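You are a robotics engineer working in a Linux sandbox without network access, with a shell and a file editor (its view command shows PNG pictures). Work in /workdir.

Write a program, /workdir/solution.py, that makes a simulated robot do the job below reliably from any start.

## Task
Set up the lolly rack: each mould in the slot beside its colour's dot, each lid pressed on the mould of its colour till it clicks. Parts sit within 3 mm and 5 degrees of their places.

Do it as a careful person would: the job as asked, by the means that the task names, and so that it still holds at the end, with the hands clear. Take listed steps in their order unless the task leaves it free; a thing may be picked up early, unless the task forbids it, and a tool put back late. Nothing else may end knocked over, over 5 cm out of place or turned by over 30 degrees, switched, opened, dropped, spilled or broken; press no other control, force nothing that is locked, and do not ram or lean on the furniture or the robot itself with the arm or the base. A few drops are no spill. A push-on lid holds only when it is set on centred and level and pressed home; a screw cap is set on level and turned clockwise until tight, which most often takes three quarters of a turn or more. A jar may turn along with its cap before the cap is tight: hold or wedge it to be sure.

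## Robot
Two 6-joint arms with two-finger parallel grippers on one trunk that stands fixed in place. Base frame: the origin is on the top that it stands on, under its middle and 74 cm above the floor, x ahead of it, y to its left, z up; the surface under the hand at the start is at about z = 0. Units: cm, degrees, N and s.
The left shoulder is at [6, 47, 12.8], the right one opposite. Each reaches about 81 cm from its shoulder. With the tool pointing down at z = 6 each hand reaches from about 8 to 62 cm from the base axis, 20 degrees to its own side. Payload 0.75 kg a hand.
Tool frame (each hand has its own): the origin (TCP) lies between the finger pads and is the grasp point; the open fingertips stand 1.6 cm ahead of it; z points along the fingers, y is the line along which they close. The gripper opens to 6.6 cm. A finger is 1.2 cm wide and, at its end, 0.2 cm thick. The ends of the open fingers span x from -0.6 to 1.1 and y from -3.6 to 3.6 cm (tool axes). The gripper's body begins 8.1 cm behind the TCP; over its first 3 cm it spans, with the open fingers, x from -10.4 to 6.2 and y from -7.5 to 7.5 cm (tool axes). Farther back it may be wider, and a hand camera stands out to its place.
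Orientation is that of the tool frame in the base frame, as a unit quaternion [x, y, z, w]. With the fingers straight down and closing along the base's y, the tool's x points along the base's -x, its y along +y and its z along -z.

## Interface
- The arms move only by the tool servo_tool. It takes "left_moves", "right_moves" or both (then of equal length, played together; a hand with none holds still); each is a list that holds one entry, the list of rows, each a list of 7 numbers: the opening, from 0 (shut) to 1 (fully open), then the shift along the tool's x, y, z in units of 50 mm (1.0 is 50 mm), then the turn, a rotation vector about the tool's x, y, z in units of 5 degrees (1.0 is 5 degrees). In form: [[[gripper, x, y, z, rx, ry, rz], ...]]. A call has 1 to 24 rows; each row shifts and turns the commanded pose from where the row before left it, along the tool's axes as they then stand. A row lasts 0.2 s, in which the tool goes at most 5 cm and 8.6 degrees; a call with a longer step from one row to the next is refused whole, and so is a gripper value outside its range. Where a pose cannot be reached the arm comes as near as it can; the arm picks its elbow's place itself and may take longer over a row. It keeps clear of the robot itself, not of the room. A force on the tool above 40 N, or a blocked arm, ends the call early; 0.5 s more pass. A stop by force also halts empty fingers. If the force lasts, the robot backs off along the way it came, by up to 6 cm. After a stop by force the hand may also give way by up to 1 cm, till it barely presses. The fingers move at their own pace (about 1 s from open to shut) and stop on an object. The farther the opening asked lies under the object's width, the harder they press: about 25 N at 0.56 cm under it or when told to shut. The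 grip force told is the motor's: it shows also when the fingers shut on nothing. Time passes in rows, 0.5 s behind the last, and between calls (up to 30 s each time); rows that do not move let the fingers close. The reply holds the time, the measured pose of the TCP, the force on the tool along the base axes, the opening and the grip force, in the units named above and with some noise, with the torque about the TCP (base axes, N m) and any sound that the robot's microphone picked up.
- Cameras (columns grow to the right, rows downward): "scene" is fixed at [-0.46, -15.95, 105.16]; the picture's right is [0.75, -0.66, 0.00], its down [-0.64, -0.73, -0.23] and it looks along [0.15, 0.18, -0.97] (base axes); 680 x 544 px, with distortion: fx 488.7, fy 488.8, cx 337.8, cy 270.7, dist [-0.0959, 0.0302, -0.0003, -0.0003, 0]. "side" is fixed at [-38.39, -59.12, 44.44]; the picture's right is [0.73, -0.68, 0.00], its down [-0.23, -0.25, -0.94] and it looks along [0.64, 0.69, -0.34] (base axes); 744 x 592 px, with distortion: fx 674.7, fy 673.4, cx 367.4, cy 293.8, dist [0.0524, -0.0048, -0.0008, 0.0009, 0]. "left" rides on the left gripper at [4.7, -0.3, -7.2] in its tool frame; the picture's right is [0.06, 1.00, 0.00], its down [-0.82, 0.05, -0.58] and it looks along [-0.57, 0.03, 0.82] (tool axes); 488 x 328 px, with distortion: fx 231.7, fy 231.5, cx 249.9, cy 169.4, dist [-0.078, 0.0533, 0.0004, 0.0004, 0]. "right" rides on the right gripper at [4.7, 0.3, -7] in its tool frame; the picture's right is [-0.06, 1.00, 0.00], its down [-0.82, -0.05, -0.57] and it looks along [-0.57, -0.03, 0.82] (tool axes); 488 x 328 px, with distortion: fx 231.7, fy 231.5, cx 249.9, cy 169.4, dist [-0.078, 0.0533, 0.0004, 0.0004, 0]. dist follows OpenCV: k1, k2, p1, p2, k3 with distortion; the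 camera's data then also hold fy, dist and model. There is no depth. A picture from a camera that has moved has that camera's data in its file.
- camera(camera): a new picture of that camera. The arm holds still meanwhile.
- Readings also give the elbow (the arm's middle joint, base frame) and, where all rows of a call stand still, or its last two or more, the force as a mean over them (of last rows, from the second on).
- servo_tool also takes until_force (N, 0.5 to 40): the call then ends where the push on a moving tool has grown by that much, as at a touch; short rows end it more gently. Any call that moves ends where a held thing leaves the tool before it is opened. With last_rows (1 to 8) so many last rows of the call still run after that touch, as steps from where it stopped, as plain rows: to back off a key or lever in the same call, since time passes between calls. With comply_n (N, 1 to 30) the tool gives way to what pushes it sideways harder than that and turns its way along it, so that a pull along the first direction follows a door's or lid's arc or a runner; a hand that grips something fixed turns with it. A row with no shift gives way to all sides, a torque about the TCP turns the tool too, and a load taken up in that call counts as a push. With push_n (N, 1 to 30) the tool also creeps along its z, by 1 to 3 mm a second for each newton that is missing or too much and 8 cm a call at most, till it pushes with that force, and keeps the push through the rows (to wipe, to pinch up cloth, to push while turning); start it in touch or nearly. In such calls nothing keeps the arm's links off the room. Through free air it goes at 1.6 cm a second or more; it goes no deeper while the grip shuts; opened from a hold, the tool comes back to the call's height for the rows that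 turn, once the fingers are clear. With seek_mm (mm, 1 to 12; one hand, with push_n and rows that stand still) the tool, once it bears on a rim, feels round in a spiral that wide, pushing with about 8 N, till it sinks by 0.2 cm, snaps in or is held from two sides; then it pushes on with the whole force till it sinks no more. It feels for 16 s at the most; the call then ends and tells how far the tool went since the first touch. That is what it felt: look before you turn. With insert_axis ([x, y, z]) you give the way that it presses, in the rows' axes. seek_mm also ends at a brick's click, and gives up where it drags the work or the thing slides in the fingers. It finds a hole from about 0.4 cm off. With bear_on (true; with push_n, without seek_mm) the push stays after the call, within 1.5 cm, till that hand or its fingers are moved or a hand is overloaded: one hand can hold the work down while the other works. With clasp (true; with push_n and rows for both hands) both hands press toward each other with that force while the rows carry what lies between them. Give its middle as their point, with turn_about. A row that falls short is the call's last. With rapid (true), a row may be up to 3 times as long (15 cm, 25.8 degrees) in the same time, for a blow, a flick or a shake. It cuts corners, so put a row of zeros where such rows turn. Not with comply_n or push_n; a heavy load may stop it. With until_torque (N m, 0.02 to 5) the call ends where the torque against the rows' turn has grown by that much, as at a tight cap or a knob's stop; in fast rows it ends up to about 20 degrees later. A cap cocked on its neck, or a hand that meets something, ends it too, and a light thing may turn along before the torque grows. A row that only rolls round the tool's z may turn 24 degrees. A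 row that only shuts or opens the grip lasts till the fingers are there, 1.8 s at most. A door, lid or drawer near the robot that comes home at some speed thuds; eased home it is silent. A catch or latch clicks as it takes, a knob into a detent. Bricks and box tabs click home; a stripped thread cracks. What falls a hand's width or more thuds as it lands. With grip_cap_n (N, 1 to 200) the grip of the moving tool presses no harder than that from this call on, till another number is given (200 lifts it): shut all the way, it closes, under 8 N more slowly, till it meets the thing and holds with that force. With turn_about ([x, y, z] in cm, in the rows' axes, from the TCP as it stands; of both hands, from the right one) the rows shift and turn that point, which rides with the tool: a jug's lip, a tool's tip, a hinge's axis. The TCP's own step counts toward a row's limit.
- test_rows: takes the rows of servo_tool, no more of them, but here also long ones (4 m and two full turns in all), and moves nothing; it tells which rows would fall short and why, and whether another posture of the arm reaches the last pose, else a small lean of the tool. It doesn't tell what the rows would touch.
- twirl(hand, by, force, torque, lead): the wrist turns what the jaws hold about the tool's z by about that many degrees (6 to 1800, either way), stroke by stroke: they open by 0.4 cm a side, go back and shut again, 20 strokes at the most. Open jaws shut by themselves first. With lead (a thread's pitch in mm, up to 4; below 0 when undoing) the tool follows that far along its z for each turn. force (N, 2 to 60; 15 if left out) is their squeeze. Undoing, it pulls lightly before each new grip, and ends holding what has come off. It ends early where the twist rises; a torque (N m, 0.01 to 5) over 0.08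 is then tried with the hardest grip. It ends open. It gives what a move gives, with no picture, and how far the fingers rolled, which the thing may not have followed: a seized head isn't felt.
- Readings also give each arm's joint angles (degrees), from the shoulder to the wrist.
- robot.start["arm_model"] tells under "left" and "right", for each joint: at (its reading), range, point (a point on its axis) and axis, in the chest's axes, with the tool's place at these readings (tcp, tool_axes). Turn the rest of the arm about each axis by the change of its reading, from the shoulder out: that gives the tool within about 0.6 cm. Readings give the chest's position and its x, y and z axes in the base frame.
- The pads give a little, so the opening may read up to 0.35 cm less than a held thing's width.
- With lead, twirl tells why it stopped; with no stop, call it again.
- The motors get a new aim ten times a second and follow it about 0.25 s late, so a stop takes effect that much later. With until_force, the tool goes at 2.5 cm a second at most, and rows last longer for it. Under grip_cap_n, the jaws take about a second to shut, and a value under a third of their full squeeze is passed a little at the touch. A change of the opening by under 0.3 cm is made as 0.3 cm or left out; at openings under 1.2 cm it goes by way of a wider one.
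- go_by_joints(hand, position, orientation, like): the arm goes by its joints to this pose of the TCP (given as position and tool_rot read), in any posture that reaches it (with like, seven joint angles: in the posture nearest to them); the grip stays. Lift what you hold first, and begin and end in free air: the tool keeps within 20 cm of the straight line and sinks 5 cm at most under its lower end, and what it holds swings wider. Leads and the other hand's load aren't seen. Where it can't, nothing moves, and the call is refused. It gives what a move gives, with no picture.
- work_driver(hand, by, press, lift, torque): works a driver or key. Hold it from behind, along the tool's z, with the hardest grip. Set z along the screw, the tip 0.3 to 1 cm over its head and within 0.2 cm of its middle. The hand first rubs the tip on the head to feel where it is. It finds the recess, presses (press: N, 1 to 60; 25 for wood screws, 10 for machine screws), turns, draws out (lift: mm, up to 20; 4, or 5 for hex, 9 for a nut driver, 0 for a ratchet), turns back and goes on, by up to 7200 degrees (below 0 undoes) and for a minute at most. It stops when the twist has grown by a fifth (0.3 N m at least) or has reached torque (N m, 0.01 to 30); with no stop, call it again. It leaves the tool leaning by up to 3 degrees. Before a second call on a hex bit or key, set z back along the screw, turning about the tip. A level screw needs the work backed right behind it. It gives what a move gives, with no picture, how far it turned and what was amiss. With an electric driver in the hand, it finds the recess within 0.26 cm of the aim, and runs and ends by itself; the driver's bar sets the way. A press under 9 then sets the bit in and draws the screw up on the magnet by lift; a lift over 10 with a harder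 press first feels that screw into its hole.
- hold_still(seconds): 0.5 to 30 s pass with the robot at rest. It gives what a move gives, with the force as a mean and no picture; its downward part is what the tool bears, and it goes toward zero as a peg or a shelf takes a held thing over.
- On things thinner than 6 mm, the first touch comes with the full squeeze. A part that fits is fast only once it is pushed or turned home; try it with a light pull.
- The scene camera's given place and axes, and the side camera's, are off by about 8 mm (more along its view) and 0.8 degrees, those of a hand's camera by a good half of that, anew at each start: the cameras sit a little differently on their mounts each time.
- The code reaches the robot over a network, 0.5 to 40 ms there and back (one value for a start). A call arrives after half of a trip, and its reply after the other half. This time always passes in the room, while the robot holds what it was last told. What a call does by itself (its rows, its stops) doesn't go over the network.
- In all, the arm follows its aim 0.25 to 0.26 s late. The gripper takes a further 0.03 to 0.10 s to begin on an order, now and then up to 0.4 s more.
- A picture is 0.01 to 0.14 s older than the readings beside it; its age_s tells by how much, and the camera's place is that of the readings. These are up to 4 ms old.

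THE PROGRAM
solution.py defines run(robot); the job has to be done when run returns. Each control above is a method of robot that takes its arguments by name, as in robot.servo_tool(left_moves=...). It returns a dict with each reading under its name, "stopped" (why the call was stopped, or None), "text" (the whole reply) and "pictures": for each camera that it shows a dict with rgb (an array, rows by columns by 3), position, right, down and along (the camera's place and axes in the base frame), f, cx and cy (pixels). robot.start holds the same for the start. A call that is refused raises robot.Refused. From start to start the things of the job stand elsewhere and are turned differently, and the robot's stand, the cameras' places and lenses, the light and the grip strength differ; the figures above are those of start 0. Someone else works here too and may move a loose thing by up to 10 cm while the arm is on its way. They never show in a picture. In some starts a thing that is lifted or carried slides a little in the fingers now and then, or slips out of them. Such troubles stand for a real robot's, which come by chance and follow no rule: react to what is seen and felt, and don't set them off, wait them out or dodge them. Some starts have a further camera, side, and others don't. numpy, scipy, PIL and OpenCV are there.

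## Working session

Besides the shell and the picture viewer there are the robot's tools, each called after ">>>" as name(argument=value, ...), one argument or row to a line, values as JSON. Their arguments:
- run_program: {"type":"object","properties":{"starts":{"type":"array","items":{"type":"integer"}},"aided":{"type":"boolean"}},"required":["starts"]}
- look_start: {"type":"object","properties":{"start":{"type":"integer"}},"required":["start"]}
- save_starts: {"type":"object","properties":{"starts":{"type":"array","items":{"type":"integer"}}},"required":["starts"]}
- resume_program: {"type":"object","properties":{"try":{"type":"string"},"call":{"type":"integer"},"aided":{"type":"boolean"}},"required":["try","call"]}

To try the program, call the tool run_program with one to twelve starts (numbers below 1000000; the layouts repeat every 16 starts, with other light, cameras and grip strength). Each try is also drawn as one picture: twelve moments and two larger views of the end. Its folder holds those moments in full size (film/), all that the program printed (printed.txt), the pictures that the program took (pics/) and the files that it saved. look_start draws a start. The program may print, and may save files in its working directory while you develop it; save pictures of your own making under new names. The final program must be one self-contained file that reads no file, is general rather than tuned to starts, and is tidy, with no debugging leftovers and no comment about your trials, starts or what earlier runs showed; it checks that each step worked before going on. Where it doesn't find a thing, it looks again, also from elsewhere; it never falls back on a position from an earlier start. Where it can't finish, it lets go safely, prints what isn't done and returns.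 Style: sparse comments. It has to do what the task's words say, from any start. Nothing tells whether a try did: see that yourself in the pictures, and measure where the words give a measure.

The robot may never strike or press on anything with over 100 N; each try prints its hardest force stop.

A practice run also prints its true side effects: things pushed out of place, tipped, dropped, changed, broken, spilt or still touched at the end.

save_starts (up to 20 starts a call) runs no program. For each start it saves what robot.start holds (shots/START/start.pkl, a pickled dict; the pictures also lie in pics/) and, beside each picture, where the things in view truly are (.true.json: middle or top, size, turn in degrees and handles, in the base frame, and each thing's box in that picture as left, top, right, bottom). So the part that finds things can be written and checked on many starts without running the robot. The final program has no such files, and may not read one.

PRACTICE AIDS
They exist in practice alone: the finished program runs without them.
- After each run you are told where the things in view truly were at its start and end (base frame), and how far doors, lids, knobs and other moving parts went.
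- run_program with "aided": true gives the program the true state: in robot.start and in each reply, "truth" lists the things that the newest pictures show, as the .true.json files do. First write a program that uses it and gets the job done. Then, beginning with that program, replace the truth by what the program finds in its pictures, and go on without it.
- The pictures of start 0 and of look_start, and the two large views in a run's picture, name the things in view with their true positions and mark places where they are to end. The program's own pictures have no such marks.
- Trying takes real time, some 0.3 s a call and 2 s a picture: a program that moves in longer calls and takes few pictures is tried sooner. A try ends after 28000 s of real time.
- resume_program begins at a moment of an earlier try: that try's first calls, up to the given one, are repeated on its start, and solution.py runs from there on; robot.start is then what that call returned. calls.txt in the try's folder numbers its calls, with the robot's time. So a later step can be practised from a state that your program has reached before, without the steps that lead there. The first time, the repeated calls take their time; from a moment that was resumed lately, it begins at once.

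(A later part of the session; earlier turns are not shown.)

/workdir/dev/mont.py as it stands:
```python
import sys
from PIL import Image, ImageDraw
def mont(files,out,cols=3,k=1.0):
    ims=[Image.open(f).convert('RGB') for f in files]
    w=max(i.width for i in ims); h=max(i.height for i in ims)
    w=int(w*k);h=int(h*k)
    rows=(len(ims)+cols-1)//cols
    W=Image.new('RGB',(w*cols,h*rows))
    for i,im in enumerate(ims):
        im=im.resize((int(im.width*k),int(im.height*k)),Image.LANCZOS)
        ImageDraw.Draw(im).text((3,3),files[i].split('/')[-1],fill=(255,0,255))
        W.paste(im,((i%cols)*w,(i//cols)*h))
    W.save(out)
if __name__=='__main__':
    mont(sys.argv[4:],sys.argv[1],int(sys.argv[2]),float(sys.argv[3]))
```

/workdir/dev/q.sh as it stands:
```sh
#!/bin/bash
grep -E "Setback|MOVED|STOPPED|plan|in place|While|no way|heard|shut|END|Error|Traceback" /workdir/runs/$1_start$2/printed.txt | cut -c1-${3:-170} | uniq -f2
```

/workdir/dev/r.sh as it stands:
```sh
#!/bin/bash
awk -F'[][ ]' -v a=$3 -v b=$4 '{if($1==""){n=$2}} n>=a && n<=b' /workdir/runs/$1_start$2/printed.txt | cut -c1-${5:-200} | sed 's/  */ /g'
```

```bash
cd /workdir; dev/q.sh 015 5; echo; dev/q.sh 015 8
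```

```text
[33 74s] plan blue mould pick L Hy0 > fit
[43 95s]    shut 2.65
[45 98s] plan blue mould fit
The blue mould is in place.
[74 140s] plan green mould pick R Hy7 > fit
[88 164s]    shut 2.65
[90 166s] plan green mould fit
The green mould is in place.
[119 206s] plan yellow mould pick L Hy0 > fit
[130 224s]    shut 2.65
[132 227s] plan yellow mould fit
The yellow mould is in place.
[165 272s] plan red mould pick L Hy7 > set down R Hy0 > fit
[179 290s]    shut 2.65
[181 293s] plan red mould set down R Hy0 > fit
[189 308s] plan red mould pick R Hy0 > fit
[205 332s]    shut 2.65
[207 335s] plan red mould fit
The red mould is in place.
[238 377s] plan blue lid pick R Tx90 > hand over L Hy7 > fit
[242 389s] plan blue lid pick R Tx-90 > hand over L Hy7 > fit
[254 406s]    shut 0.83
[256 409s] plan blue lid hand over L Hy7 > fit
[270 431s]    shut 1.09
[274 439s] plan blue lid fit
[291 463s]     heard: snap
The blue lid is in place.
[297 473s] plan green lid pick R Tx90 > hand over L Hy28 > fit
[310 489s]    shut 0.84
[312 492s] plan green lid hand over L Hy28 > fit
[323 509s]    shut 1.08
[327 518s] plan green lid fit
[360 568s]     heard: snap
The green lid is in place.
[367 579s] plan yellow lid pick R Tx120 > hand over L Hy7 > fit
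[384 604s]    shut 0.97
[386 608s] plan yellow lid hand over L Hy7 > fit
[401 631s]    shut 1.08
[406 641s] plan yellow lid fit
[440 688s]     heard: snap
Setback with the yellow lid: it does not sit in its place.
[447 699s] plan yellow lid pick L Hy7 > fit
[471 731s]    shut 1.08
[472 733s]    !!MOVED yellow mould [30.1, 1.2, 5.0] at 471 -> [30.1, 1.2, 12.6] 112.0 1
[473 733s] plan yellow lid fit
[474 735s]    !!MOVED yellow mould [30.1, 1.2, 12.6] at 473 -> [30.0, 1.2, 14.9] 112.0 1
[476 737s]    !!MOVED yellow mould [30.0, 1.2, 14.9] at 475 -> [30.0, 1.3, 11.8] 112.0 1
[479 741s]    !!MOVED yellow mould [30.1, 1.3, 11.9] at 478 -> [30.0, 1.3, 10.0] 112.0 1
[480 742s]    !!MOVED yellow mould [30.0, 1.3, 10.0] at 479 -> [30.0, 1.3, 9.3] 112.0 2
[481 745s]    !!MOVED yellow mould [30.0, 1.3, 9.3] at 480 -> [30.0, 1.3, 5.8] 112.0 2
[483 746s]    !!MOVED yellow mould [30.0, 1.3, 5.8] at 482 -> [30.2, 1.3, 5.0] 112.0 1
[497 766s]    !!MOVED yellow mould [30.1, 1.3, 5.0] at 496 -> [30.0, 1.3, 12.2] 112.0 1
[499 768s]    !!MOVED yellow mould [30.0, 1.3, 12.2] at 498 -> [29.9, 1.3, 10.3] 112.0 1
[500 770s]    !!MOVED yellow mould [29.9, 1.3, 10.3] at 499 -> [30.0, 1.3, 9.4] 112.0 1
[501 772s]    !!MOVED yellow mould [30.0, 1.3, 9.4] at 500 -> [30.0, 1.3, 6.3] 112.0 1
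[503 774s]    !!MOVED yellow mould [30.0, 1.3, 6.3] at 502 -> [30.1, 1.4, 5.2] 112.0 1
[517 795s]    !!MOVED yellow mould [30.0, 1.3, 5.0] at 516 -> [30.0, 1.3, 12.1] 112.0 1
[519 797s]    !!MOVED yellow mould [30.0, 1.3, 12.1] at 518 -> [29.9, 1.3, 10.1] 112.0 1
[520 798s]    !!MOVED yellow mould [29.9, 1.3, 10.1] at 519 -> [29.9, 1.3, 9.1] 112.0 1
[521 801s]    !!MOVED yellow mould [29.9, 1.3, 9.1] at 520 -> [29.9, 1.4, 5.8] 112.0 1
[523 803s]    !!MOVED yellow mould [29.9, 1.4, 5.8] at 522 -> [30.0, 1.3, 5.0] 112.0 1
[537 823s]    !!MOVED yellow mould [30.0, 1.3, 5.1] at 536 -> [29.8, 1.3, 12.1] 112.0 1
Setback with the yellow lid: it does not go home.
[538 825s]    !!MOVED yellow mould [29.8, 1.3, 12.1] at 537 -> [29.7, 1.3, 14.8] 112.0 1
[539 829s]    !!MOVED yellow mould [29.7, 1.3, 14.8] at 538 -> [24.1, 51.7, 24.9] 180.0 3
[540 829s] plan yellow lid fit
[543 838s]    !!MOVED yellow mould [30.1, 1.4, 15.2] at 542 -> [30.0, 1.4, 11.8] 112.0 0
[552 849s]    !!MOVED yellow mould [30.0, 1.4, 12.0] at 551 -> [29.9, 1.4, 10.6] 113.0 1
[553 851s]    !!MOVED yellow mould [29.9, 1.4, 10.6] at 552 -> [29.9, 1.4, 9.4] 112.0 1
[554 854s]    !!MOVED yellow mould [29.9, 1.4, 9.4] at 553 -> [30.0, 1.4, 6.2] 112.0 1
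[564 866s]    !!MOVED yellow mould [30.1, 1.4, 5.9] at 563 -> [29.9, 1.4, 5.2] 112.0 3
[578 887s]    !!MOVED yellow mould [30.0, 1.3, 5.0] at 577 -> [29.9, 1.3, 12.3] 112.0 0
[580 889s]    !!MOVED yellow mould [29.9, 1.3, 12.3] at 579 -> [30.0, 1.2, 10.2] 112.0 2
[581 890s]    !!MOVED yellow mould [30.0, 1.2, 10.2] at 580 -> [30.0, 1.3, 9.4] 112.0 2
[582 893s]    !!MOVED yellow mould [30.0, 1.3, 9.4] at 581 -> [30.0, 1.3, 6.1] 112.0 2
[584 895s]    !!MOVED yellow mould [30.0, 1.3, 6.1] at 583 -> [30.1, 1.2, 5.2] 112.0 3
[597 914s]    !!MOVED yellow mould [29.9, 1.4, 5.1] at 596 -> [29.9, 1.4, 12.5] 112.0 1
[599 916s]    !!MOVED yellow mould [29.9, 1.4, 12.5] at 598 -> [29.9, 1.2, 10.4] 112.0 0
[600 918s]    !!MOVED yellow mould [29.9, 1.2, 10.4] at 599 -> [30.0, 1.2, 9.4] 112.0 0
[601 920s]    !!MOVED yellow mould [30.0, 1.2, 9.4] at 600 -> [30.0, 1.2, 6.1] 112.0 0
[611 933s]    !!MOVED yellow mould [30.2, 1.3, 6.2] at 610 -> [30.1, 1.2, 5.1] 112.0 1
[625 953s]    !!MOVED yellow mould [30.0, 1.3, 5.0] at 624 -> [29.9, 1.3, 12.1] 112.0 0
Setback with the yellow lid: it does not go home.
[626 955s]    !!MOVED yellow mould [29.9, 1.3, 12.1] at 625 -> [29.7, 1.4, 15.0] 113.0 0
[627 960s]    !!MOVED yellow mould [29.7, 1.4, 15.0] at 626 -> [37.1, 22.5, 9.5] 159.0 63
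[628 963s]    !!MOVED yellow mould [37.1, 22.5, 9.5] at 627 -> [36.7, 22.4, 3.6] 150.0 71
[630 966s]    !!MOVED yellow mould [36.5, 22.5, 3.3] at 629 -> [37.7, 20.5, 2.5] -158.0 85
[634 974s] plan yellow mould pick L Ty90 > hand over R Hy14 > fit
[649 992s]    shut 2.11
[650 995s]    !!MOVED yellow lid [41.3, 22.0, 2.8] at 649 -> [41.2, 22.0, 14.0] -154.0 85
[651 995s] plan yellow mould hand over R Hy14 > fit
[652 999s]    !!MOVED yellow lid [41.2, 22.0, 14.0] at 651 -> [19.2, 8.6, 17.1] 141.0 62
Setback with the yellow mould: it was lost from sight.
[658 1014s]    !!MOVED yellow lid [19.2, 8.6, 17.2] at 657 -> [29.9, 51.8, 31.3] -19.0 93
[659 1014s] plan yellow mould hand over R Hy14 > fit
[660 1019s]    !!MOVED yellow lid [29.9, 51.8, 31.3] at 659 -> [19.1, 8.8, 17.3] 141.0 62
Setback with the yellow mould: it was lost from sight.
[665 1033s]    !!MOVED yellow lid [19.1, 8.7, 17.4] at 664 -> [29.8, 51.8, 31.0] -16.0 93
[666 1033s] plan yellow mould hand over R Hy14 > fit
[667 1038s]    !!MOVED yellow lid [29.8, 51.8, 31.0] at 666 -> [18.9, 9.0, 17.6] 139.0 59
Setback with the yellow mould: it was lost from sight.
[671 1049s]    !!MOVED yellow lid [18.8, 9.0, 17.7] at 670 -> [49.1, 34.8, 11.4] 111.0 86
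[673 1053s]    !!MOVED yellow lid [49.2, 34.8, 11.5] at 672 -> [49.2, 34.9, 4.2] 112.0 86
[674 1055s]    !!MOVED yellow lid [49.2, 34.9, 4.2] at 673 -> [49.2, 34.9, 3.2] 110.0 86
[675 1056s]    !!MOVED yellow lid [49.2, 34.9, 3.2] at 674 -> [49.0, 34.7, 2.8] 138.0 85
[680 1068s] plan yellow mould pick L Ty-120 > hand over R Hy-14 > fit
[700 1094s]    shut 2.11
[701 1097s]    !!MOVED yellow lid [49.0, 34.7, 2.8] at 700 -> [48.9, 34.7, 14.4] 141.0 85
[702 1097s] plan yellow mould hand over R Hy-14 > fit
[703 1100s]    !!MOVED yellow lid [48.9, 34.7, 14.4] at 702 -> [31.6, 12.7, 22.7] 88.0 65
[730 1131s]    shut 1.08
Setback with the yellow mould: the fingers did not close on it as they should.
[735 1145s]    !!MOVED yellow lid [31.6, 12.8, 22.8] at 734 -> [20.6, 52.0, 29.1] 180.0 123
[736 1145s] plan yellow mould hand over R Hy-14 > fit
[737 1150s]    !!MOVED yellow lid [20.6, 52.0, 29.1] at 736 -> [31.6, 12.7, 22.7] 87.0 65
[765 1185s]    shut 3.07
Setback with the yellow mould: the fingers did not close on it as they should.
[769 1198s]    !!MOVED yellow lid [31.5, 12.7, 22.7] at 768 -> [20.6, 51.9, 29.0] -180.0 123
[770 1198s] plan yellow mould hand over R Hy-14 > fit
[771 1204s]    !!MOVED yellow lid [20.6, 51.9, 29.0] at 770 -> [31.7, 12.7, 22.7] 88.0 65
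Setback with the yellow mould: it was lost from sight.
[776 1214s]    !!MOVED yellow lid [31.7, 12.6, 22.6] at 775 -> [27.8, 37.7, 11.6] 30.0 85
[777 1216s]    !!MOVED yellow lid [27.8, 37.7, 11.6] at 776 -> [27.8, 37.7, 4.3] 30.0 85
[779 1220s]    !!MOVED yellow lid [27.8, 37.8, 4.3] at 778 -> [27.9, 37.7, 3.5] 31.0 85
[780 1221s]    !!MOVED yellow lid [27.9, 37.7, 3.5] at 779 -> [28.1, 37.5, 2.8] 1.0 85
[785 1233s] plan yellow mould pick L Ty-90 > hand over R Hy7 > fit
[805 1257s]    shut 2.11
[806 1260s]    !!MOVED yellow lid [28.1, 37.5, 2.8] at 805 -> [28.0, 37.5, 14.3] 0.0 85
[807 1260s] plan yellow mould hand over R Hy7 > fit
[808 1264s]    !!MOVED yellow lid [28.0, 37.5, 14.3] at 807 -> [34.7, 5.7, 22.4] 71.0 46
Setback with the yellow mould: it was lost from sight.
[813 1278s]    !!MOVED yellow lid [34.6, 5.7, 22.4] at 812 -> [20.0, 51.8, 31.7] -171.0 92
[814 1278s] plan yellow mould hand over R Hy7 > fit
[815 1283s]    !!MOVED yellow lid [20.0, 51.8, 31.7] at 814 -> [34.7, 5.8, 22.4] 70.0 45
Setback with the yellow mould: it was lost from sight.
[820 1298s]    !!MOVED yellow lid [34.7, 5.8, 22.4] at 819 -> [19.9, 51.8, 31.7] -172.0 91
[821 1298s] plan yellow mould hand over R Hy7 > fit
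[822 1303s]    !!MOVED yellow lid [19.9, 51.8, 31.7] at 821 -> [34.6, 5.9, 22.3] 70.0 45
Setback with the yellow mould: it was lost from sight.
[826 1313s]    !!MOVED yellow lid [34.6, 5.9, 22.4] at 825 -> [38.7, 33.7, 11.3] -132.0 88
[827 1316s]    !!MOVED yellow lid [38.7, 33.7, 11.3] at 826 -> [38.5, 33.8, 4.1] -131.0 88
[830 1320s]    !!MOVED yellow lid [38.8, 33.8, 4.1] at 829 -> [38.7, 33.9, 3.2] -133.0 88
[831 1321s]    !!MOVED yellow lid [38.7, 33.9, 3.2] at 830 -> [39.0, 33.7, 2.8] -67.0 85
[836 1334s] plan yellow mould pick L Ty-105 > hand over R Hy-14 > fit
[862 1366s]    shut 2.11
[863 1369s]    !!MOVED yellow lid [39.0, 33.8, 2.8] at 862 -> [38.8, 33.7, 14.1] -66.0 85
[864 1369s] plan yellow mould hand over R Hy-14 > fit
[865 1374s]    !!MOVED yellow lid [38.8, 33.7, 14.1] at 864 -> [31.6, 12.6, 22.9] 85.0 63
Setback with the yellow mould: the hand does not line up with it.
[885 1401s]    !!MOVED yellow lid [31.5, 12.6, 22.9] at 884 -> [7.9, 27.2, 11.5] -52.0 85
[886 1404s]    !!MOVED yellow lid [7.9, 27.2, 11.5] at 885 -> [7.7, 27.3, 4.4] -52.0 85
[889 1409s]    !!MOVED yellow lid [7.9, 27.3, 4.2] at 888 -> [7.7, 27.3, 3.3] -52.0 85
[890 1410s]    !!MOVED yellow lid [7.7, 27.3, 3.3] at 889 -> [7.8, 27.6, 2.8] -13.0 85
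[895 1422s] plan red lid pick R Tx-105 > hand over L Hy28 > fit
[911 1443s]    shut 0.98
[913 1446s] plan red lid hand over L Hy28 > fit
[982 1538s]    shut 1.11
[986 1546s] plan red lid fit
Setback with the red lid: it does not go home.
[1130 1739s] plan red lid fit
Setback with the red lid: it does not go home.
[1224 1876s] plan red lid fit
[1257 1926s]     heard: snap
The red lid is in place.
Not in place: yellow mould, yellow lid.
[1263 1936s] END real 1882s cpu 144s setbacks 15

[35 78s] plan blue mould None
There is no way to bring the blue mould home for now.
[36 78s] plan green mould pick R Hx7 > fit
[48 111s]    shut 5.05
[50 113s] plan green mould fit
Setback with the green mould: it does not go home.
[87 160s] plan green mould set down R Hy0 > fit
[95 178s] plan green mould pick R Hy0 > fit
[107 191s]    shut 2.62
[109 194s] plan green mould fit
Setback with the green mould: it does not sit in its place.
[129 225s] plan green mould None
There is no way to bring the green mould home for now.
[130 225s] plan yellow mould pick R Hy-14 > fit
[134 244s] plan yellow mould pick R Hy-21 > fit
[146 256s]    shut 2.62
[148 259s] plan yellow mould fit
The yellow mould is in place.
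[176 306s] plan red mould pick L Hx0 > set down R Hy0 > fit
[178 314s] plan red mould pick L Hy0 > set down R Hy7 > fit
[186 324s]    shut 2.62
[188 327s] plan red mould set down R Hy7 > fit
[196 343s] plan red mould pick R Hy0 > fit
[212 366s]    shut 2.62
[214 369s] plan red mould fit
The red mould is in place.
[235 401s] plan blue mould pick L Hx0 > set down R Hy0 > fit
[245 417s]    shut 5.05
[247 420s] plan blue mould set down R Hy0 > fit
[254 433s] plan blue mould pick R Hy0 > fit
[266 453s]    shut 2.62
[268 456s] plan blue mould fit
The blue mould is in place.
[285 482s] plan green mould None
There is no way to bring the green mould home for now.
[286 482s] plan green mould None
There is no way to bring the green mould home for now.
[287 482s] plan green mould None
There is no way to bring the green mould home for now.
[288 482s] plan green mould None
There is no way to bring the green mould home for now.
[289 482s] plan green mould None
There is no way to bring the green mould home for now.
[290 482s] plan green mould None
There is no way to bring the green mould home for now.
[291 482s] plan green mould None
There is no way to bring the green mould home for now.
[292 482s] plan blue lid pick R Hy0 > fit
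[306 521s]    shut 1.08
[308 524s] plan blue lid fit
[325 548s]     heard: snap
The blue lid is in place.
[331 557s] plan yellow lid pick R Hy0 > fit
[345 574s]    shut 1.08
[347 577s] plan yellow lid fit
[363 600s]     heard: snap
Setback with the yellow lid: it does not sit in its place.
[371 614s] plan yellow lid pick R Hy0 > fit
[386 635s]    shut 1.08
[387 638s]    !!MOVED yellow mould [19.9, -7.5, 5.0] at 386 -> [19.9, -7.7, 12.7] 175.0 0
[388 638s] plan yellow lid fit
[389 639s]    !!MOVED yellow mould [19.9, -7.7, 12.7] at 388 -> [19.8, -7.6, 17.5] 174.0 2
[391 642s]    !!MOVED yellow mould [19.8, -7.6, 17.5] at 390 -> [19.8, -7.5, 12.0] 175.0 1
[393 644s]    !!MOVED yellow mould [19.8, -7.5, 12.0] at 392 -> [19.7, -7.6, 10.5] 174.0 0
[394 646s]    !!MOVED yellow mould [19.7, -7.6, 10.5] at 393 -> [19.8, -7.6, 9.5] 174.0 0
[395 648s]    !!MOVED yellow mould [19.8, -7.6, 9.5] at 394 -> [19.8, -7.5, 6.3] 174.0 0
[397 650s]    !!MOVED yellow mould [19.8, -7.5, 6.3] at 396 -> [19.7, -7.5, 5.2] 174.0 1
[411 670s]    !!MOVED yellow mould [19.8, -7.5, 5.0] at 410 -> [19.8, -7.6, 11.9] 175.0 0
[413 672s]    !!MOVED yellow mould [19.8, -7.6, 11.9] at 412 -> [19.7, -7.7, 10.4] 175.0 1
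[414 674s]    !!MOVED yellow mould [19.7, -7.7, 10.4] at 413 -> [19.7, -7.6, 9.5] 175.0 1
[415 676s]    !!MOVED yellow mould [19.7, -7.6, 9.5] at 414 -> [19.7, -7.6, 6.2] 174.0 1
[417 678s]    !!MOVED yellow mould [19.7, -7.6, 6.2] at 416 -> [19.7, -7.6, 5.1] 175.0 1
[431 698s]    !!MOVED yellow mould [19.7, -7.6, 5.0] at 430 -> [19.7, -7.7, 12.1] 175.0 0
[433 700s]    !!MOVED yellow mould [19.7, -7.7, 12.1] at 432 -> [19.6, -7.7, 10.3] 175.0 1
[434 701s]    !!MOVED yellow mould [19.6, -7.7, 10.3] at 433 -> [19.8, -7.7, 9.4] 175.0 1
[435 704s]    !!MOVED yellow mould [19.8, -7.7, 9.4] at 434 -> [19.8, -7.6, 6.2] 175.0 1
[437 706s]    !!MOVED yellow mould [19.8, -7.6, 6.2] at 436 -> [19.6, -7.6, 5.2] 175.0 2
[451 726s]    !!MOVED yellow mould [19.7, -7.7, 5.0] at 450 -> [19.8, -7.7, 12.2] 175.0 1
Setback with the yellow lid: it does not go home.
[452 727s]    !!MOVED yellow mould [19.8, -7.7, 12.2] at 451 -> [19.8, -7.7, 14.7] 175.0 1
[453 733s]    !!MOVED yellow mould [19.8, -7.7, 14.7] at 452 -> [24.9, -52.5, 24.6] -180.0 5
[455 733s] plan yellow lid fit
[458 742s]    !!MOVED yellow mould [19.7, -7.6, 17.6] at 457 -> [19.7, -7.6, 12.0] 176.0 1
[460 744s]    !!MOVED yellow mould [19.7, -7.6, 12.0] at 459 -> [19.7, -7.7, 10.5] 175.0 1
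[461 746s]    !!MOVED yellow mould [19.7, -7.7, 10.5] at 460 -> [19.7, -7.6, 9.5] 174.0 1
[462 748s]    !!MOVED yellow mould [19.7, -7.6, 9.5] at 461 -> [19.7, -7.6, 6.2] 174.0 1
[464 750s]    !!MOVED yellow mould [19.7, -7.6, 6.2] at 463 -> [19.6, -7.5, 5.4] 175.0 2
[477 768s]    !!MOVED yellow mould [19.7, -7.7, 5.0] at 476 -> [19.7, -7.8, 12.0] 175.0 0
[479 770s]    !!MOVED yellow mould [19.7, -7.8, 12.0] at 478 -> [19.6, -7.7, 10.3] 174.0 1
[480 772s]    !!MOVED yellow mould [19.6, -7.7, 10.3] at 479 -> [19.6, -7.6, 9.6] 175.0 1
[481 774s]    !!MOVED yellow mould [19.6, -7.6, 9.6] at 480 -> [19.6, -7.7, 6.1] 175.0 1
[499 795s]    !!MOVED yellow mould [19.6, -7.7, 6.0] at 498 -> [19.6, -7.6, 5.3] 175.0 1
[513 815s]    !!MOVED yellow mould [19.6, -7.7, 5.0] at 512 -> [19.6, -7.8, 11.9] 175.0 0
[515 817s]    !!MOVED yellow mould [19.6, -7.8, 11.9] at 514 -> [19.7, -7.6, 10.3] 175.0 1
[516 818s]    !!MOVED yellow mould [19.7, -7.6, 10.3] at 515 -> [19.7, -7.7, 9.6] 175.0 1
[517 821s]    !!MOVED yellow mould [19.7, -7.7, 9.6] at 516 -> [19.8, -7.7, 6.1] 175.0 1
[519 822s]    !!MOVED yellow mould [19.8, -7.7, 6.1] at 518 -> [19.7, -7.7, 5.1] 175.0 2
[533 842s]    !!MOVED yellow mould [19.7, -7.7, 5.0] at 532 -> [19.7, -7.7, 11.9] 175.0 0
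Setback with the yellow lid: it does not go home.
[534 844s]    !!MOVED yellow mould [19.7, -7.7, 11.9] at 533 -> [19.7, -7.7, 14.4] 176.0 0
[535 847s]    !!MOVED yellow mould [19.7, -7.7, 14.4] at 534 -> [44.4, 18.6, 9.6] 171.0 56
[536 850s]    !!MOVED yellow mould [44.4, 18.6, 9.6] at 535 -> [44.6, 19.0, 3.8] 170.0 59
[545 862s]    !!MOVED yellow mould [44.8, 19.2, 3.6] at 544 -> [45.3, 18.7, 3.0] 152.0 61
[546 864s]    !!MOVED yellow mould [45.3, 18.7, 3.0] at 545 -> [44.8, 16.9, 3.4] 153.0 55
[547 866s]    !!MOVED yellow mould [44.8, 16.9, 3.4] at 546 -> [45.5, 18.2, 1.3] 152.0 87
[547 866s]    !!MOVED yellow lid [43.4, 14.1, 5.6] at 546 -> [43.7, 14.8, 1.6] 152.0 87
[549 871s] plan yellow mould pick L Tx90 > hand over R Hy0 > fit
[564 893s]    shut 4.32
[565 896s]    !!MOVED yellow lid [43.8, 14.7, 1.6] at 564 -> [43.8, 14.8, 12.2] 152.0 87
[566 896s] plan yellow mould hand over R Hy0 > fit
[567 901s]    !!MOVED yellow lid [43.8, 14.8, 12.2] at 566 -> [18.3, 16.6, 16.9] -146.0 57
Setback with the yellow mould: it was lost from sight.
[594 938s]    !!MOVED yellow lid [18.3, 16.5, 17.2] at 593 -> [30.5, 51.9, 31.3] -91.0 93
[595 938s] plan yellow mould hand over R Hy0 > fit
[596 944s]    !!MOVED yellow lid [30.5, 51.9, 31.3] at 595 -> [18.3, 16.5, 17.0] -146.0 57
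Setback with the yellow mould: it was lost from sight.
[613 971s]    !!MOVED yellow lid [18.4, 16.6, 17.0] at 612 -> [30.5, 51.8, 31.3] -91.0 93
[614 971s] plan yellow mould hand over R Hy0 > fit
[615 977s]    !!MOVED yellow lid [30.5, 51.8, 31.3] at 614 -> [18.2, 16.6, 17.1] -146.0 56
Setback with the yellow mould: it was lost from sight.
[637 1007s]    !!MOVED yellow lid [18.2, 16.6, 17.1] at 636 -> [49.6, 32.0, 9.6] -113.0 88
[638 1009s]    !!MOVED yellow lid [49.6, 32.0, 9.6] at 637 -> [49.6, 32.0, 2.3] -113.0 88
[639 1011s]    !!MOVED yellow lid [49.6, 32.0, 2.3] at 638 -> [49.8, 31.9, 1.6] -113.0 87
[645 1025s] plan yellow mould pick L Tx90 > hand over R Hy0 > fit
[660 1043s]    shut 4.35
[661 1046s]    !!MOVED yellow lid [49.8, 32.0, 1.6] at 660 -> [49.9, 32.0, 12.5] -114.0 87
[662 1046s] plan yellow mould hand over R Hy0 > fit
[663 1050s]    !!MOVED yellow lid [49.9, 32.0, 12.5] at 662 -> [18.2, 16.4, 17.1] -147.0 56
Setback with the yellow mould: it was lost from sight.
[668 1064s]    !!MOVED yellow lid [18.2, 16.5, 17.0] at 667 -> [30.3, 51.8, 31.5] -91.0 90
[669 1064s] plan yellow mould hand over R Hy0 > fit
[670 1070s]    !!MOVED yellow lid [30.3, 51.8, 31.5] at 669 -> [18.3, 16.5, 17.0] -146.0 57
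Setback with the yellow mould: it was lost from sight.
[675 1084s]    !!MOVED yellow lid [18.3, 16.5, 17.0] at 674 -> [30.4, 51.8, 31.5] -91.0 90
[676 1084s] plan yellow mould hand over R Hy0 > fit
[677 1090s]    !!MOVED yellow lid [30.4, 51.8, 31.5] at 676 -> [18.3, 16.5, 17.2] -146.0 57
[699 1114s]    shut 3.08
Setback with the yellow mould: the fingers did not close on it as they should.
[702 1120s]    !!MOVED yellow lid [18.2, 16.5, 17.3] at 701 -> [28.9, 29.7, 9.6] -104.0 88
[703 1122s]    !!MOVED yellow lid [28.9, 29.7, 9.6] at 702 -> [29.1, 29.6, 2.4] -104.0 88
[704 1124s]    !!MOVED yellow lid [29.1, 29.6, 2.4] at 703 -> [29.1, 29.6, 1.6] -105.0 87
[710 1138s] plan yellow mould pick L Tx90 > hand over R Hy0 > fit
[723 1154s]    shut 4.29
[724 1157s]    !!MOVED yellow lid [29.1, 29.6, 1.6] at 723 -> [29.1, 29.5, 12.4] -105.0 87
[725 1157s] plan yellow mould hand over R Hy0 > fit
[726 1160s]    !!MOVED yellow lid [29.1, 29.5, 12.4] at 725 -> [18.3, 16.5, 16.9] -146.0 56
Setback with the yellow mould: it was lost from sight.
[731 1174s]    !!MOVED yellow lid [18.3, 16.4, 17.0] at 730 -> [30.0, 51.9, 31.4] -91.0 90
[732 1174s] plan yellow mould hand over R Hy0 > fit
[733 1180s]    !!MOVED yellow lid [30.0, 51.9, 31.4] at 732 -> [18.3, 16.6, 17.0] -146.0 56
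Setback with the yellow mould: it was lost from sight.
[750 1206s]    !!MOVED yellow lid [18.3, 16.5, 17.1] at 749 -> [30.0, 51.9, 31.4] -91.0 90
[751 1206s] plan yellow mould hand over R Hy0 > fit
[752 1212s]    !!MOVED yellow lid [30.0, 51.9, 31.4] at 751 -> [18.3, 16.5, 17.1] -146.0 57
Setback with the yellow mould: it was lost from sight.
[756 1221s]    !!MOVED yellow lid [18.3, 16.5, 17.1] at 755 -> [45.0, 44.5, 9.9] -103.0 86
[757 1224s]    !!MOVED yellow lid [45.0, 44.5, 9.9] at 756 -> [45.0, 44.5, 2.6] -103.0 86
[758 1226s]    !!MOVED yellow lid [45.0, 44.5, 2.6] at 757 -> [45.1, 44.5, 1.8] -103.0 86
[764 1239s] plan yellow mould pick L Tx105 > hand over R Hy0 > fit
[767 1244s] plan yellow mould pick L Tx90 > hand over R Hy0 > fit
[775 1254s]    shut 4.32
[776 1256s]    !!MOVED yellow lid [45.1, 44.5, 1.6] at 775 -> [45.0, 44.4, 12.6] -103.0 87
[777 1256s] plan yellow mould hand over R Hy0 > fit
[778 1261s]    !!MOVED yellow lid [45.0, 44.4, 12.6] at 777 -> [18.3, 16.5, 16.9] -146.0 56
Setback with the yellow mould: it was lost from sight.
[796 1286s]    !!MOVED yellow lid [18.3, 16.5, 17.0] at 795 -> [39.4, 28.4, 9.1] -79.0 93
[797 1289s]    !!MOVED yellow lid [39.4, 28.4, 9.1] at 796 -> [39.4, 28.4, 1.9] -79.0 93
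[804 1304s] plan red lid pick R Tx105 > hand over L Hx28 > fit
[820 1327s]    shut 0.89
[822 1330s] plan red lid hand over L Hx28 > fit
[834 1348s]    shut 1.89
[838 1357s] plan red lid fit
[844 1371s]    !!MOVED red mould [28.7, -8.5, 5.0] at 843 -> [28.6, -8.9, 5.2] -5.0 9
Setback with the red lid: its stick does not go in.
[845 1373s]    !!MOVED red mould [28.6, -8.9, 5.2] at 844 -> [28.7, -8.4, 5.0] -5.0 0
[847 1378s] plan red lid fit
[872 1420s]     heard: snap
The red lid is in place.
Not in place: green mould, yellow mould, green lid, yellow lid.
[878 1429s] END real 1433s cpu 153s setbacks 25
```

```bash
cd /workdir; dev/q.sh 015 6 | head -70; echo; dev/q.sh 015 10; echo; dev/q.sh 015 1
```

```text
[37 79s] plan blue mould pick L Hy-14 > fit
[49 104s]    shut 2.64
[51 107s] plan blue mould fit
Setback with the blue mould: it does not sit in its place.
[73 143s] plan blue mould None
There is no way to bring the blue mould home for now.
[74 143s] plan green mould pick L Hy0 > fit
[86 169s]    shut 2.64
[88 172s] plan green mould fit
The green mould is in place.
[135 237s] plan yellow mould pick L Hy7 > set down R Hy7 > fit
[146 255s]    shut 2.64
[148 258s] plan yellow mould set down R Hy7 > fit
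[155 271s] plan yellow mould pick R Hy7 > fit
[172 296s]    shut 2.65
[174 299s] plan yellow mould fit
The yellow mould is in place.
[198 335s] plan red mould pick L Hy0 > set down R Hy7 > fit
[213 357s]    shut 2.64
[215 360s] plan red mould set down R Hy7 > fit
[222 372s] plan red mould pick R Hy7 > fit
[235 394s]    shut 2.64
[237 396s] plan red mould fit
The red mould is in place.
[253 422s] plan blue mould None
There is no way to bring the blue mould home for now.
[254 422s] plan blue mould None
There is no way to bring the blue mould home for now.
[255 422s] plan blue mould None
There is no way to bring the blue mould home for now.
[256 422s] plan blue mould None
There is no way to bring the blue mould home for now.
[257 422s] plan blue mould None
There is no way to bring the blue mould home for now.
[258 422s] plan blue mould None
There is no way to bring the blue mould home for now.
[259 422s] plan blue mould None
There is no way to bring the blue mould home for now.
[260 422s] plan blue mould None
There is no way to bring the blue mould home for now.
[261 422s] plan green lid None
There is no way to bring the green lid home for now.
[262 422s] plan yellow lid pick R Tx75 > hand over L Hx28 > fit
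[266 463s] plan yellow lid pick R Tx-90 roll-13 > hand over L Hx28 > fit
[275 477s]    shut 0.78
[277 480s] plan yellow lid hand over L Hx28 > fit
[291 504s]    shut 1.89
[296 518s] plan yellow lid fit
Setback with the yellow lid: its stick does not go in.
[304 538s] plan yellow lid fit
[328 578s]     heard: snap
The yellow lid is in place.
[334 588s] plan red lid pick R Tx-120 > hand over L Hx21 > fit
[346 605s]    shut 0.82
[348 608s] plan red lid hand over L Hx21 > fit
[361 631s]    shut 1.89
[366 645s] plan red lid hand over R Tx-60 > hand over L Hx21 > fit
Setback with the red lid: it was lost from sight.
[387 680s] plan red lid hand over R Tx-60 > hand over L Hx21 > fit
[405 707s]    shut 0.88
[409 717s] plan red lid hand over L Hx21 > fit
[419 731s]    shut 1.89
[423 739s] plan red lid hand over R Tx-60 > hand over L Hx21 > fit
[440 758s]    shut 0.77
[444 767s] plan red lid hand over L Hx21 > fit
[454 781s]    shut 1.89
[458 789s] plan red lid fit
[499 849s]     heard: snap
Setback with the red lid: the left arm cannot go straight there.
[505 860s] plan green lid None

[34 78s] plan blue mould pick L Hy0 > fit
[44 99s]    shut 2.59
[46 102s] plan blue mould fit
The blue mould is in place.
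[61 125s] plan green mould pick L Hy0 > fit
[72 142s]    shut 2.59
[74 145s] plan green mould fit
The green mould is in place.
[92 172s] plan yellow mould pick L Hy7 > fit
[103 189s]    shut 2.59
[105 192s] plan yellow mould fit
The yellow mould is in place.
[134 236s] plan red mould pick L Hy0 > fit
[145 251s]    shut 2.59
[147 254s] plan red mould fit
The red mould is in place.
[165 282s] plan blue lid pick R Hx14 > fit
[179 306s]    shut 1.69
[181 309s] plan blue lid fit
Setback with the blue lid: the right arm cannot go straight there.
[186 321s] plan blue lid hand over L Tx75 > hand over R Hx14 > fit
[204 348s]    shut 0.76
[208 358s] plan blue lid hand over R Hx14 > fit
[219 374s]    shut 1.87
[223 382s] plan blue lid fit
Setback with the blue lid: the right arm cannot go straight there.
While drawing back: the right arm cannot go straight there
[231 398s] plan blue lid hand over L Tx75 > hand over R Hx14 > fit
[250 426s]    shut 0.76
[255 438s] plan blue lid hand over R Hx14 > fit
[265 452s]    shut 1.87
[269 460s] plan blue lid fit
[300 505s]     heard: snap
The blue lid is in place.
[306 514s] plan green lid pick R Hx90 > hand over L Ty90 > hand over R Hx14 > fit
Setback with the green lid: the hand does not line up with it.
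[323 536s] plan green lid pick R Hx90 > hand over L Ty90 > hand over R Hx14 > fit
Setback with the green lid: the hand does not line up with it.
[341 560s] plan green lid pick R Hx90 > hand over L Ty90 > hand over R Hx14 > fit
Setback with the green lid: the hand does not line up with it.
[358 581s] plan yellow lid pick R Tx-120 > hand over L Hy14 > fit
[361 588s] plan yellow lid pick R Tx105 > hand over L Hy14 > fit
[370 602s]    shut 1.01
[372 605s] plan yellow lid hand over L Hy14 > fit
[382 620s]    shut 1.08
[386 627s] plan yellow lid fit
[403 651s]     heard: snap
The yellow lid is in place.
[409 661s] plan red lid pick R Hx7 > fit
[427 684s]    shut 1.69
[429 687s] plan red lid fit
[452 722s]     heard: snap
The red lid is in place.
[458 732s] plan green lid pick R Hx90 > hand over L Ty90 > hand over R Hx21 > fit
Setback with the green lid: the hand does not line up with it.
[476 754s] plan green lid pick R Hx90 > hand over L Ty90 > hand over R Hx21 > fit
[496 775s]    shut 1.69
[498 778s] plan green lid hand over L Ty90 > hand over R Hx21 > fit
[528 817s]    shut 0.00
[532 824s] plan green lid hand over R Hx21 > fit
[544 842s]    shut 1.87
[548 849s] plan green lid fit
[570 883s]     heard: snap
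The green lid is in place.
[577 894s] END real 882s cpu 101s setbacks 6

[36 80s] plan blue mould pick L Hy-7 > fit
[46 101s]    shut 2.62
[48 104s] plan blue mould fit
The blue mould is in place.
[71 144s] plan green mould pick L Hy0 > fit
[84 162s]    shut 2.62
[86 165s] plan green mould fit
The green mould is in place.
[107 197s] plan yellow mould pick L Hx-21 > fit
[118 216s]    shut 5.07
[120 219s] plan yellow mould set down R Hy28 > set down R Hy0 > fit
[127 232s] plan yellow mould pick R Hy14 > fit
[149 264s]    shut 2.62
[151 267s] plan yellow mould fit
The yellow mould is in place.
[176 304s] plan red mould pick L Hy-14 > fit
[188 321s]    shut 2.62
[190 324s] plan red mould fit
The red mould is in place.
[213 365s] plan blue lid pick R Tx-120 > hand over L Hy14 > fit
[217 377s] plan blue lid pick R Tx120 > hand over L Hy14 > fit
[229 395s]    shut 0.99
[231 398s] plan blue lid hand over L Hy14 > fit
[249 425s]    shut 1.09
[253 433s] plan blue lid fit
[267 452s]     heard: snap
The blue lid is in place.
[273 462s] plan green lid pick R Tx-120 > hand over L Hy7 > fit
[286 478s]    shut 0.99
[288 481s] plan green lid hand over L Hy7 > fit
[303 506s]    shut 1.09
[308 520s] plan green lid fit
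[326 544s]     heard: snap
The green lid is in place.
[332 553s] plan yellow lid pick R Tx105 > hand over L Hx28 > fit
[346 570s]    shut 0.99
[348 573s] plan yellow lid hand over L Hx28 > fit
[359 589s]    shut 1.90
[363 599s] plan yellow lid fit
Setback with the yellow lid: its stick does not go in.
[376 626s] plan yellow lid fit
[406 673s]     heard: snap
The yellow lid is in place.
[412 682s] plan red lid pick R Hy0 > fit
[440 714s]    shut 1.09
[442 717s] plan red lid fit
[455 738s]     heard: snap
The red lid is in place.
[461 748s] END real 705s cpu 72s setbacks 1
```

```bash
cd /workdir; dev/r.sh 015 5 438 447; dev/r.sh 015 8 361 371; dev/r.sh 015 8 122 129;  dev/r.sh 015 6 66 73; ls runs/015_start5/ov | grep ^44;  ls runs/015_start8/ov | grep -E "^36|^12"; ls runs/015_start6/ov | grep -E "^06|^07"
```

```text
[438 685s] lean 25 F [ 2.22 -4.27 17.64] off [-0.14 0.03 -0.03 0.01 -0.13 0.01] h 0.19
[439 686s] lean 29 F [ 0.74 -1.27 17.23] off [-0.15 0.04 -0.01 0.01 -0.13 0.01] h 0.18
[440 688s] heard: snap
[440 688s] lean 33 F [ 1.46 -1.46 16.81] off [-0.13 0.06 -0.08 0.14 0.07 0.01] h 0.10
[441 689s] lean 0 F [0.19 0.21 2. ] off [-0.02 -0.01 0.04 0.03 -0.16 0.01] h 0.14
[444 692s] rack left True share 0.96 n 99 moved [ 0.03 0.02 -0. 0.08 0.05 -0.1 ]
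[444 692s] see yellow lid q 0.65 [-0.26 0.55 0.6 1.53 0.94 0.16] true [30.1, 1.2, 8.9] yaw 112.0 tilt 0
Setback with the yellow lid: it does not sit in its place.
[447 699s] rack scene True share 0.99 n 161 moved [-0.07 0.03 0.05 -0.01 -0.02 0.03]
[447 699s] survey yl:30,1/0 rl:32,-23/105 
[447 699s] plan yellow lid pick L Hy7 > fit
[361 598s] lean 21 F [-0.05 0.38 11.16] off [ 0.05 -0.09 -0.02 -0.05 0.08 0.07] h 0.23
[362 599s] lean 25 F [-0.05 0.51 15.44] off [ 0.03 -0.11 0.01 -0.05 0.08 0.07] h 0.24
[363 600s] heard: snap
[363 600s] lean 29 F [ 0.05 2.08 15.73] off [-0.01 -0.08 -0.09 0.06 0.07 0.06] h 0.15
[364 601s] lean 0 F [-0.61 0.01 3.04] off [ 0. 0.01 0. -0. 0. 0. ] h 0.15
[367 604s] rack right True share 0.95 n 123 moved [ 0. -0.01 -0.01 0.06 -0.03 0.03]
[367 604s] see yellow lid q 0.63 [-0.38 0.05 0.87 2.67 1.76 -1.21] true [19.9, -7.5, 8.9] yaw 175.0 tilt 0
Setback with the yellow lid: it does not sit in its place.
[371 614s] rack scene True share 1.00 n 136 moved [-0.02 0.01 0.05 -0.01 -0.09 -0. ]
[371 614s] survey gm:28,-14/7 gl:55,-42/103 yl:20,-7/0 rl:39,-28/103 
[371 614s] plan yellow lid pick R Hy0 > fit
[122 214s] down z 14.2 F [ 1.5 1.8 -1.3] off [ 0.06 0.03 -0.15 -0.2 0.11 -0.13]
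[123 216s] down z 11.8 F [0.7 0.9 0.6] off [ 0.08 0.01 -0.01 -0.13 -0.05 -0.13]
[124 218s] down z 10.0 F [ 0.8 0.6 -0.1] off [ 0.05 -0. -0.05 -0.05 0.01 -0.08]
[127 221s] rack right True share 0.92 n 102 moved [ 0.03 0.01 -0.03 -0.07 -0.22 0.1 ]
[127 221s] see green mould q 0.73 [-0.08 0.12 0.45 0.01 5.16 -0.04] true [28.3, -14.2, 5.0] yaw -5.0 tilt 0
Setback with the green mould: it does not sit in its place.
[129 225s] rack scene True share 0.99 n 207 moved [-0.03 0.02 0.1 -0.05 -0.06 -0.01]
[129 225s] survey bm:37,17/1 gm:28,-14/0 ym:27,10/0 rm:35,29/0 bl:33,-39/3 gl:55,-43/103 yl:28,-48/113 rl:39,-28/103 
[129 225s] plan green mould None
There is no way to bring the green mould home for now.
[66 130s] down z 11.7 F [-1. 3.3 -1.9] off [ 0. 0.04 -0.39 0.39 0.14 0.23]
[67 132s] down z 10.0 F [ 0.3 2.1 -0.3] off [ 0. -0.06 0.12 -0.27 0.15 -0.09]
[70 135s] rack left True share 0.98 n 282 moved [ 0. -0.03 0.03 -0.21 0.04 -0.07]
[70 135s] see blue mould q 0.64 [ -0.11 -0.09 0.21 1.46 -10.44 0.4 ] true [25.1, -3.3, 5.0] yaw -172.0 tilt 0
Setback with the blue mould: it does not sit in its place.
[73 143s] rack scene True share 1.00 n 283 moved [ 0.01 0.02 0. 0.01 -0.02 0.16]
[73 143s] survey bm:26,-4/0 gm:24,10/0 ym:47,10/1 rm:36,39/1 bl:25,-20/103 gl:40,-34/102 yl:15,-21/101 rl:30,-36/102 
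[73 143s] plan blue mould None
There is no way to bring the blue mould home for now.
444_left.jpg
447_scene.jpg
127_right.jpg
129_scene.jpg
367_right.jpg
062_left.jpg
070_left.jpg
073_scene.jpg
074_scene.jpg
077_left.jpg
```

```bash
cd /workdir; python3 dev/mont.py dev/a.png 2 0.8 runs/015_start5/ov/444_left.jpg runs/015_start8/ov/367_right.jpg runs/015_start8/ov/127_right.jpg runs/015_start6/ov/070_left.jpg
```

```text
(no output)
```

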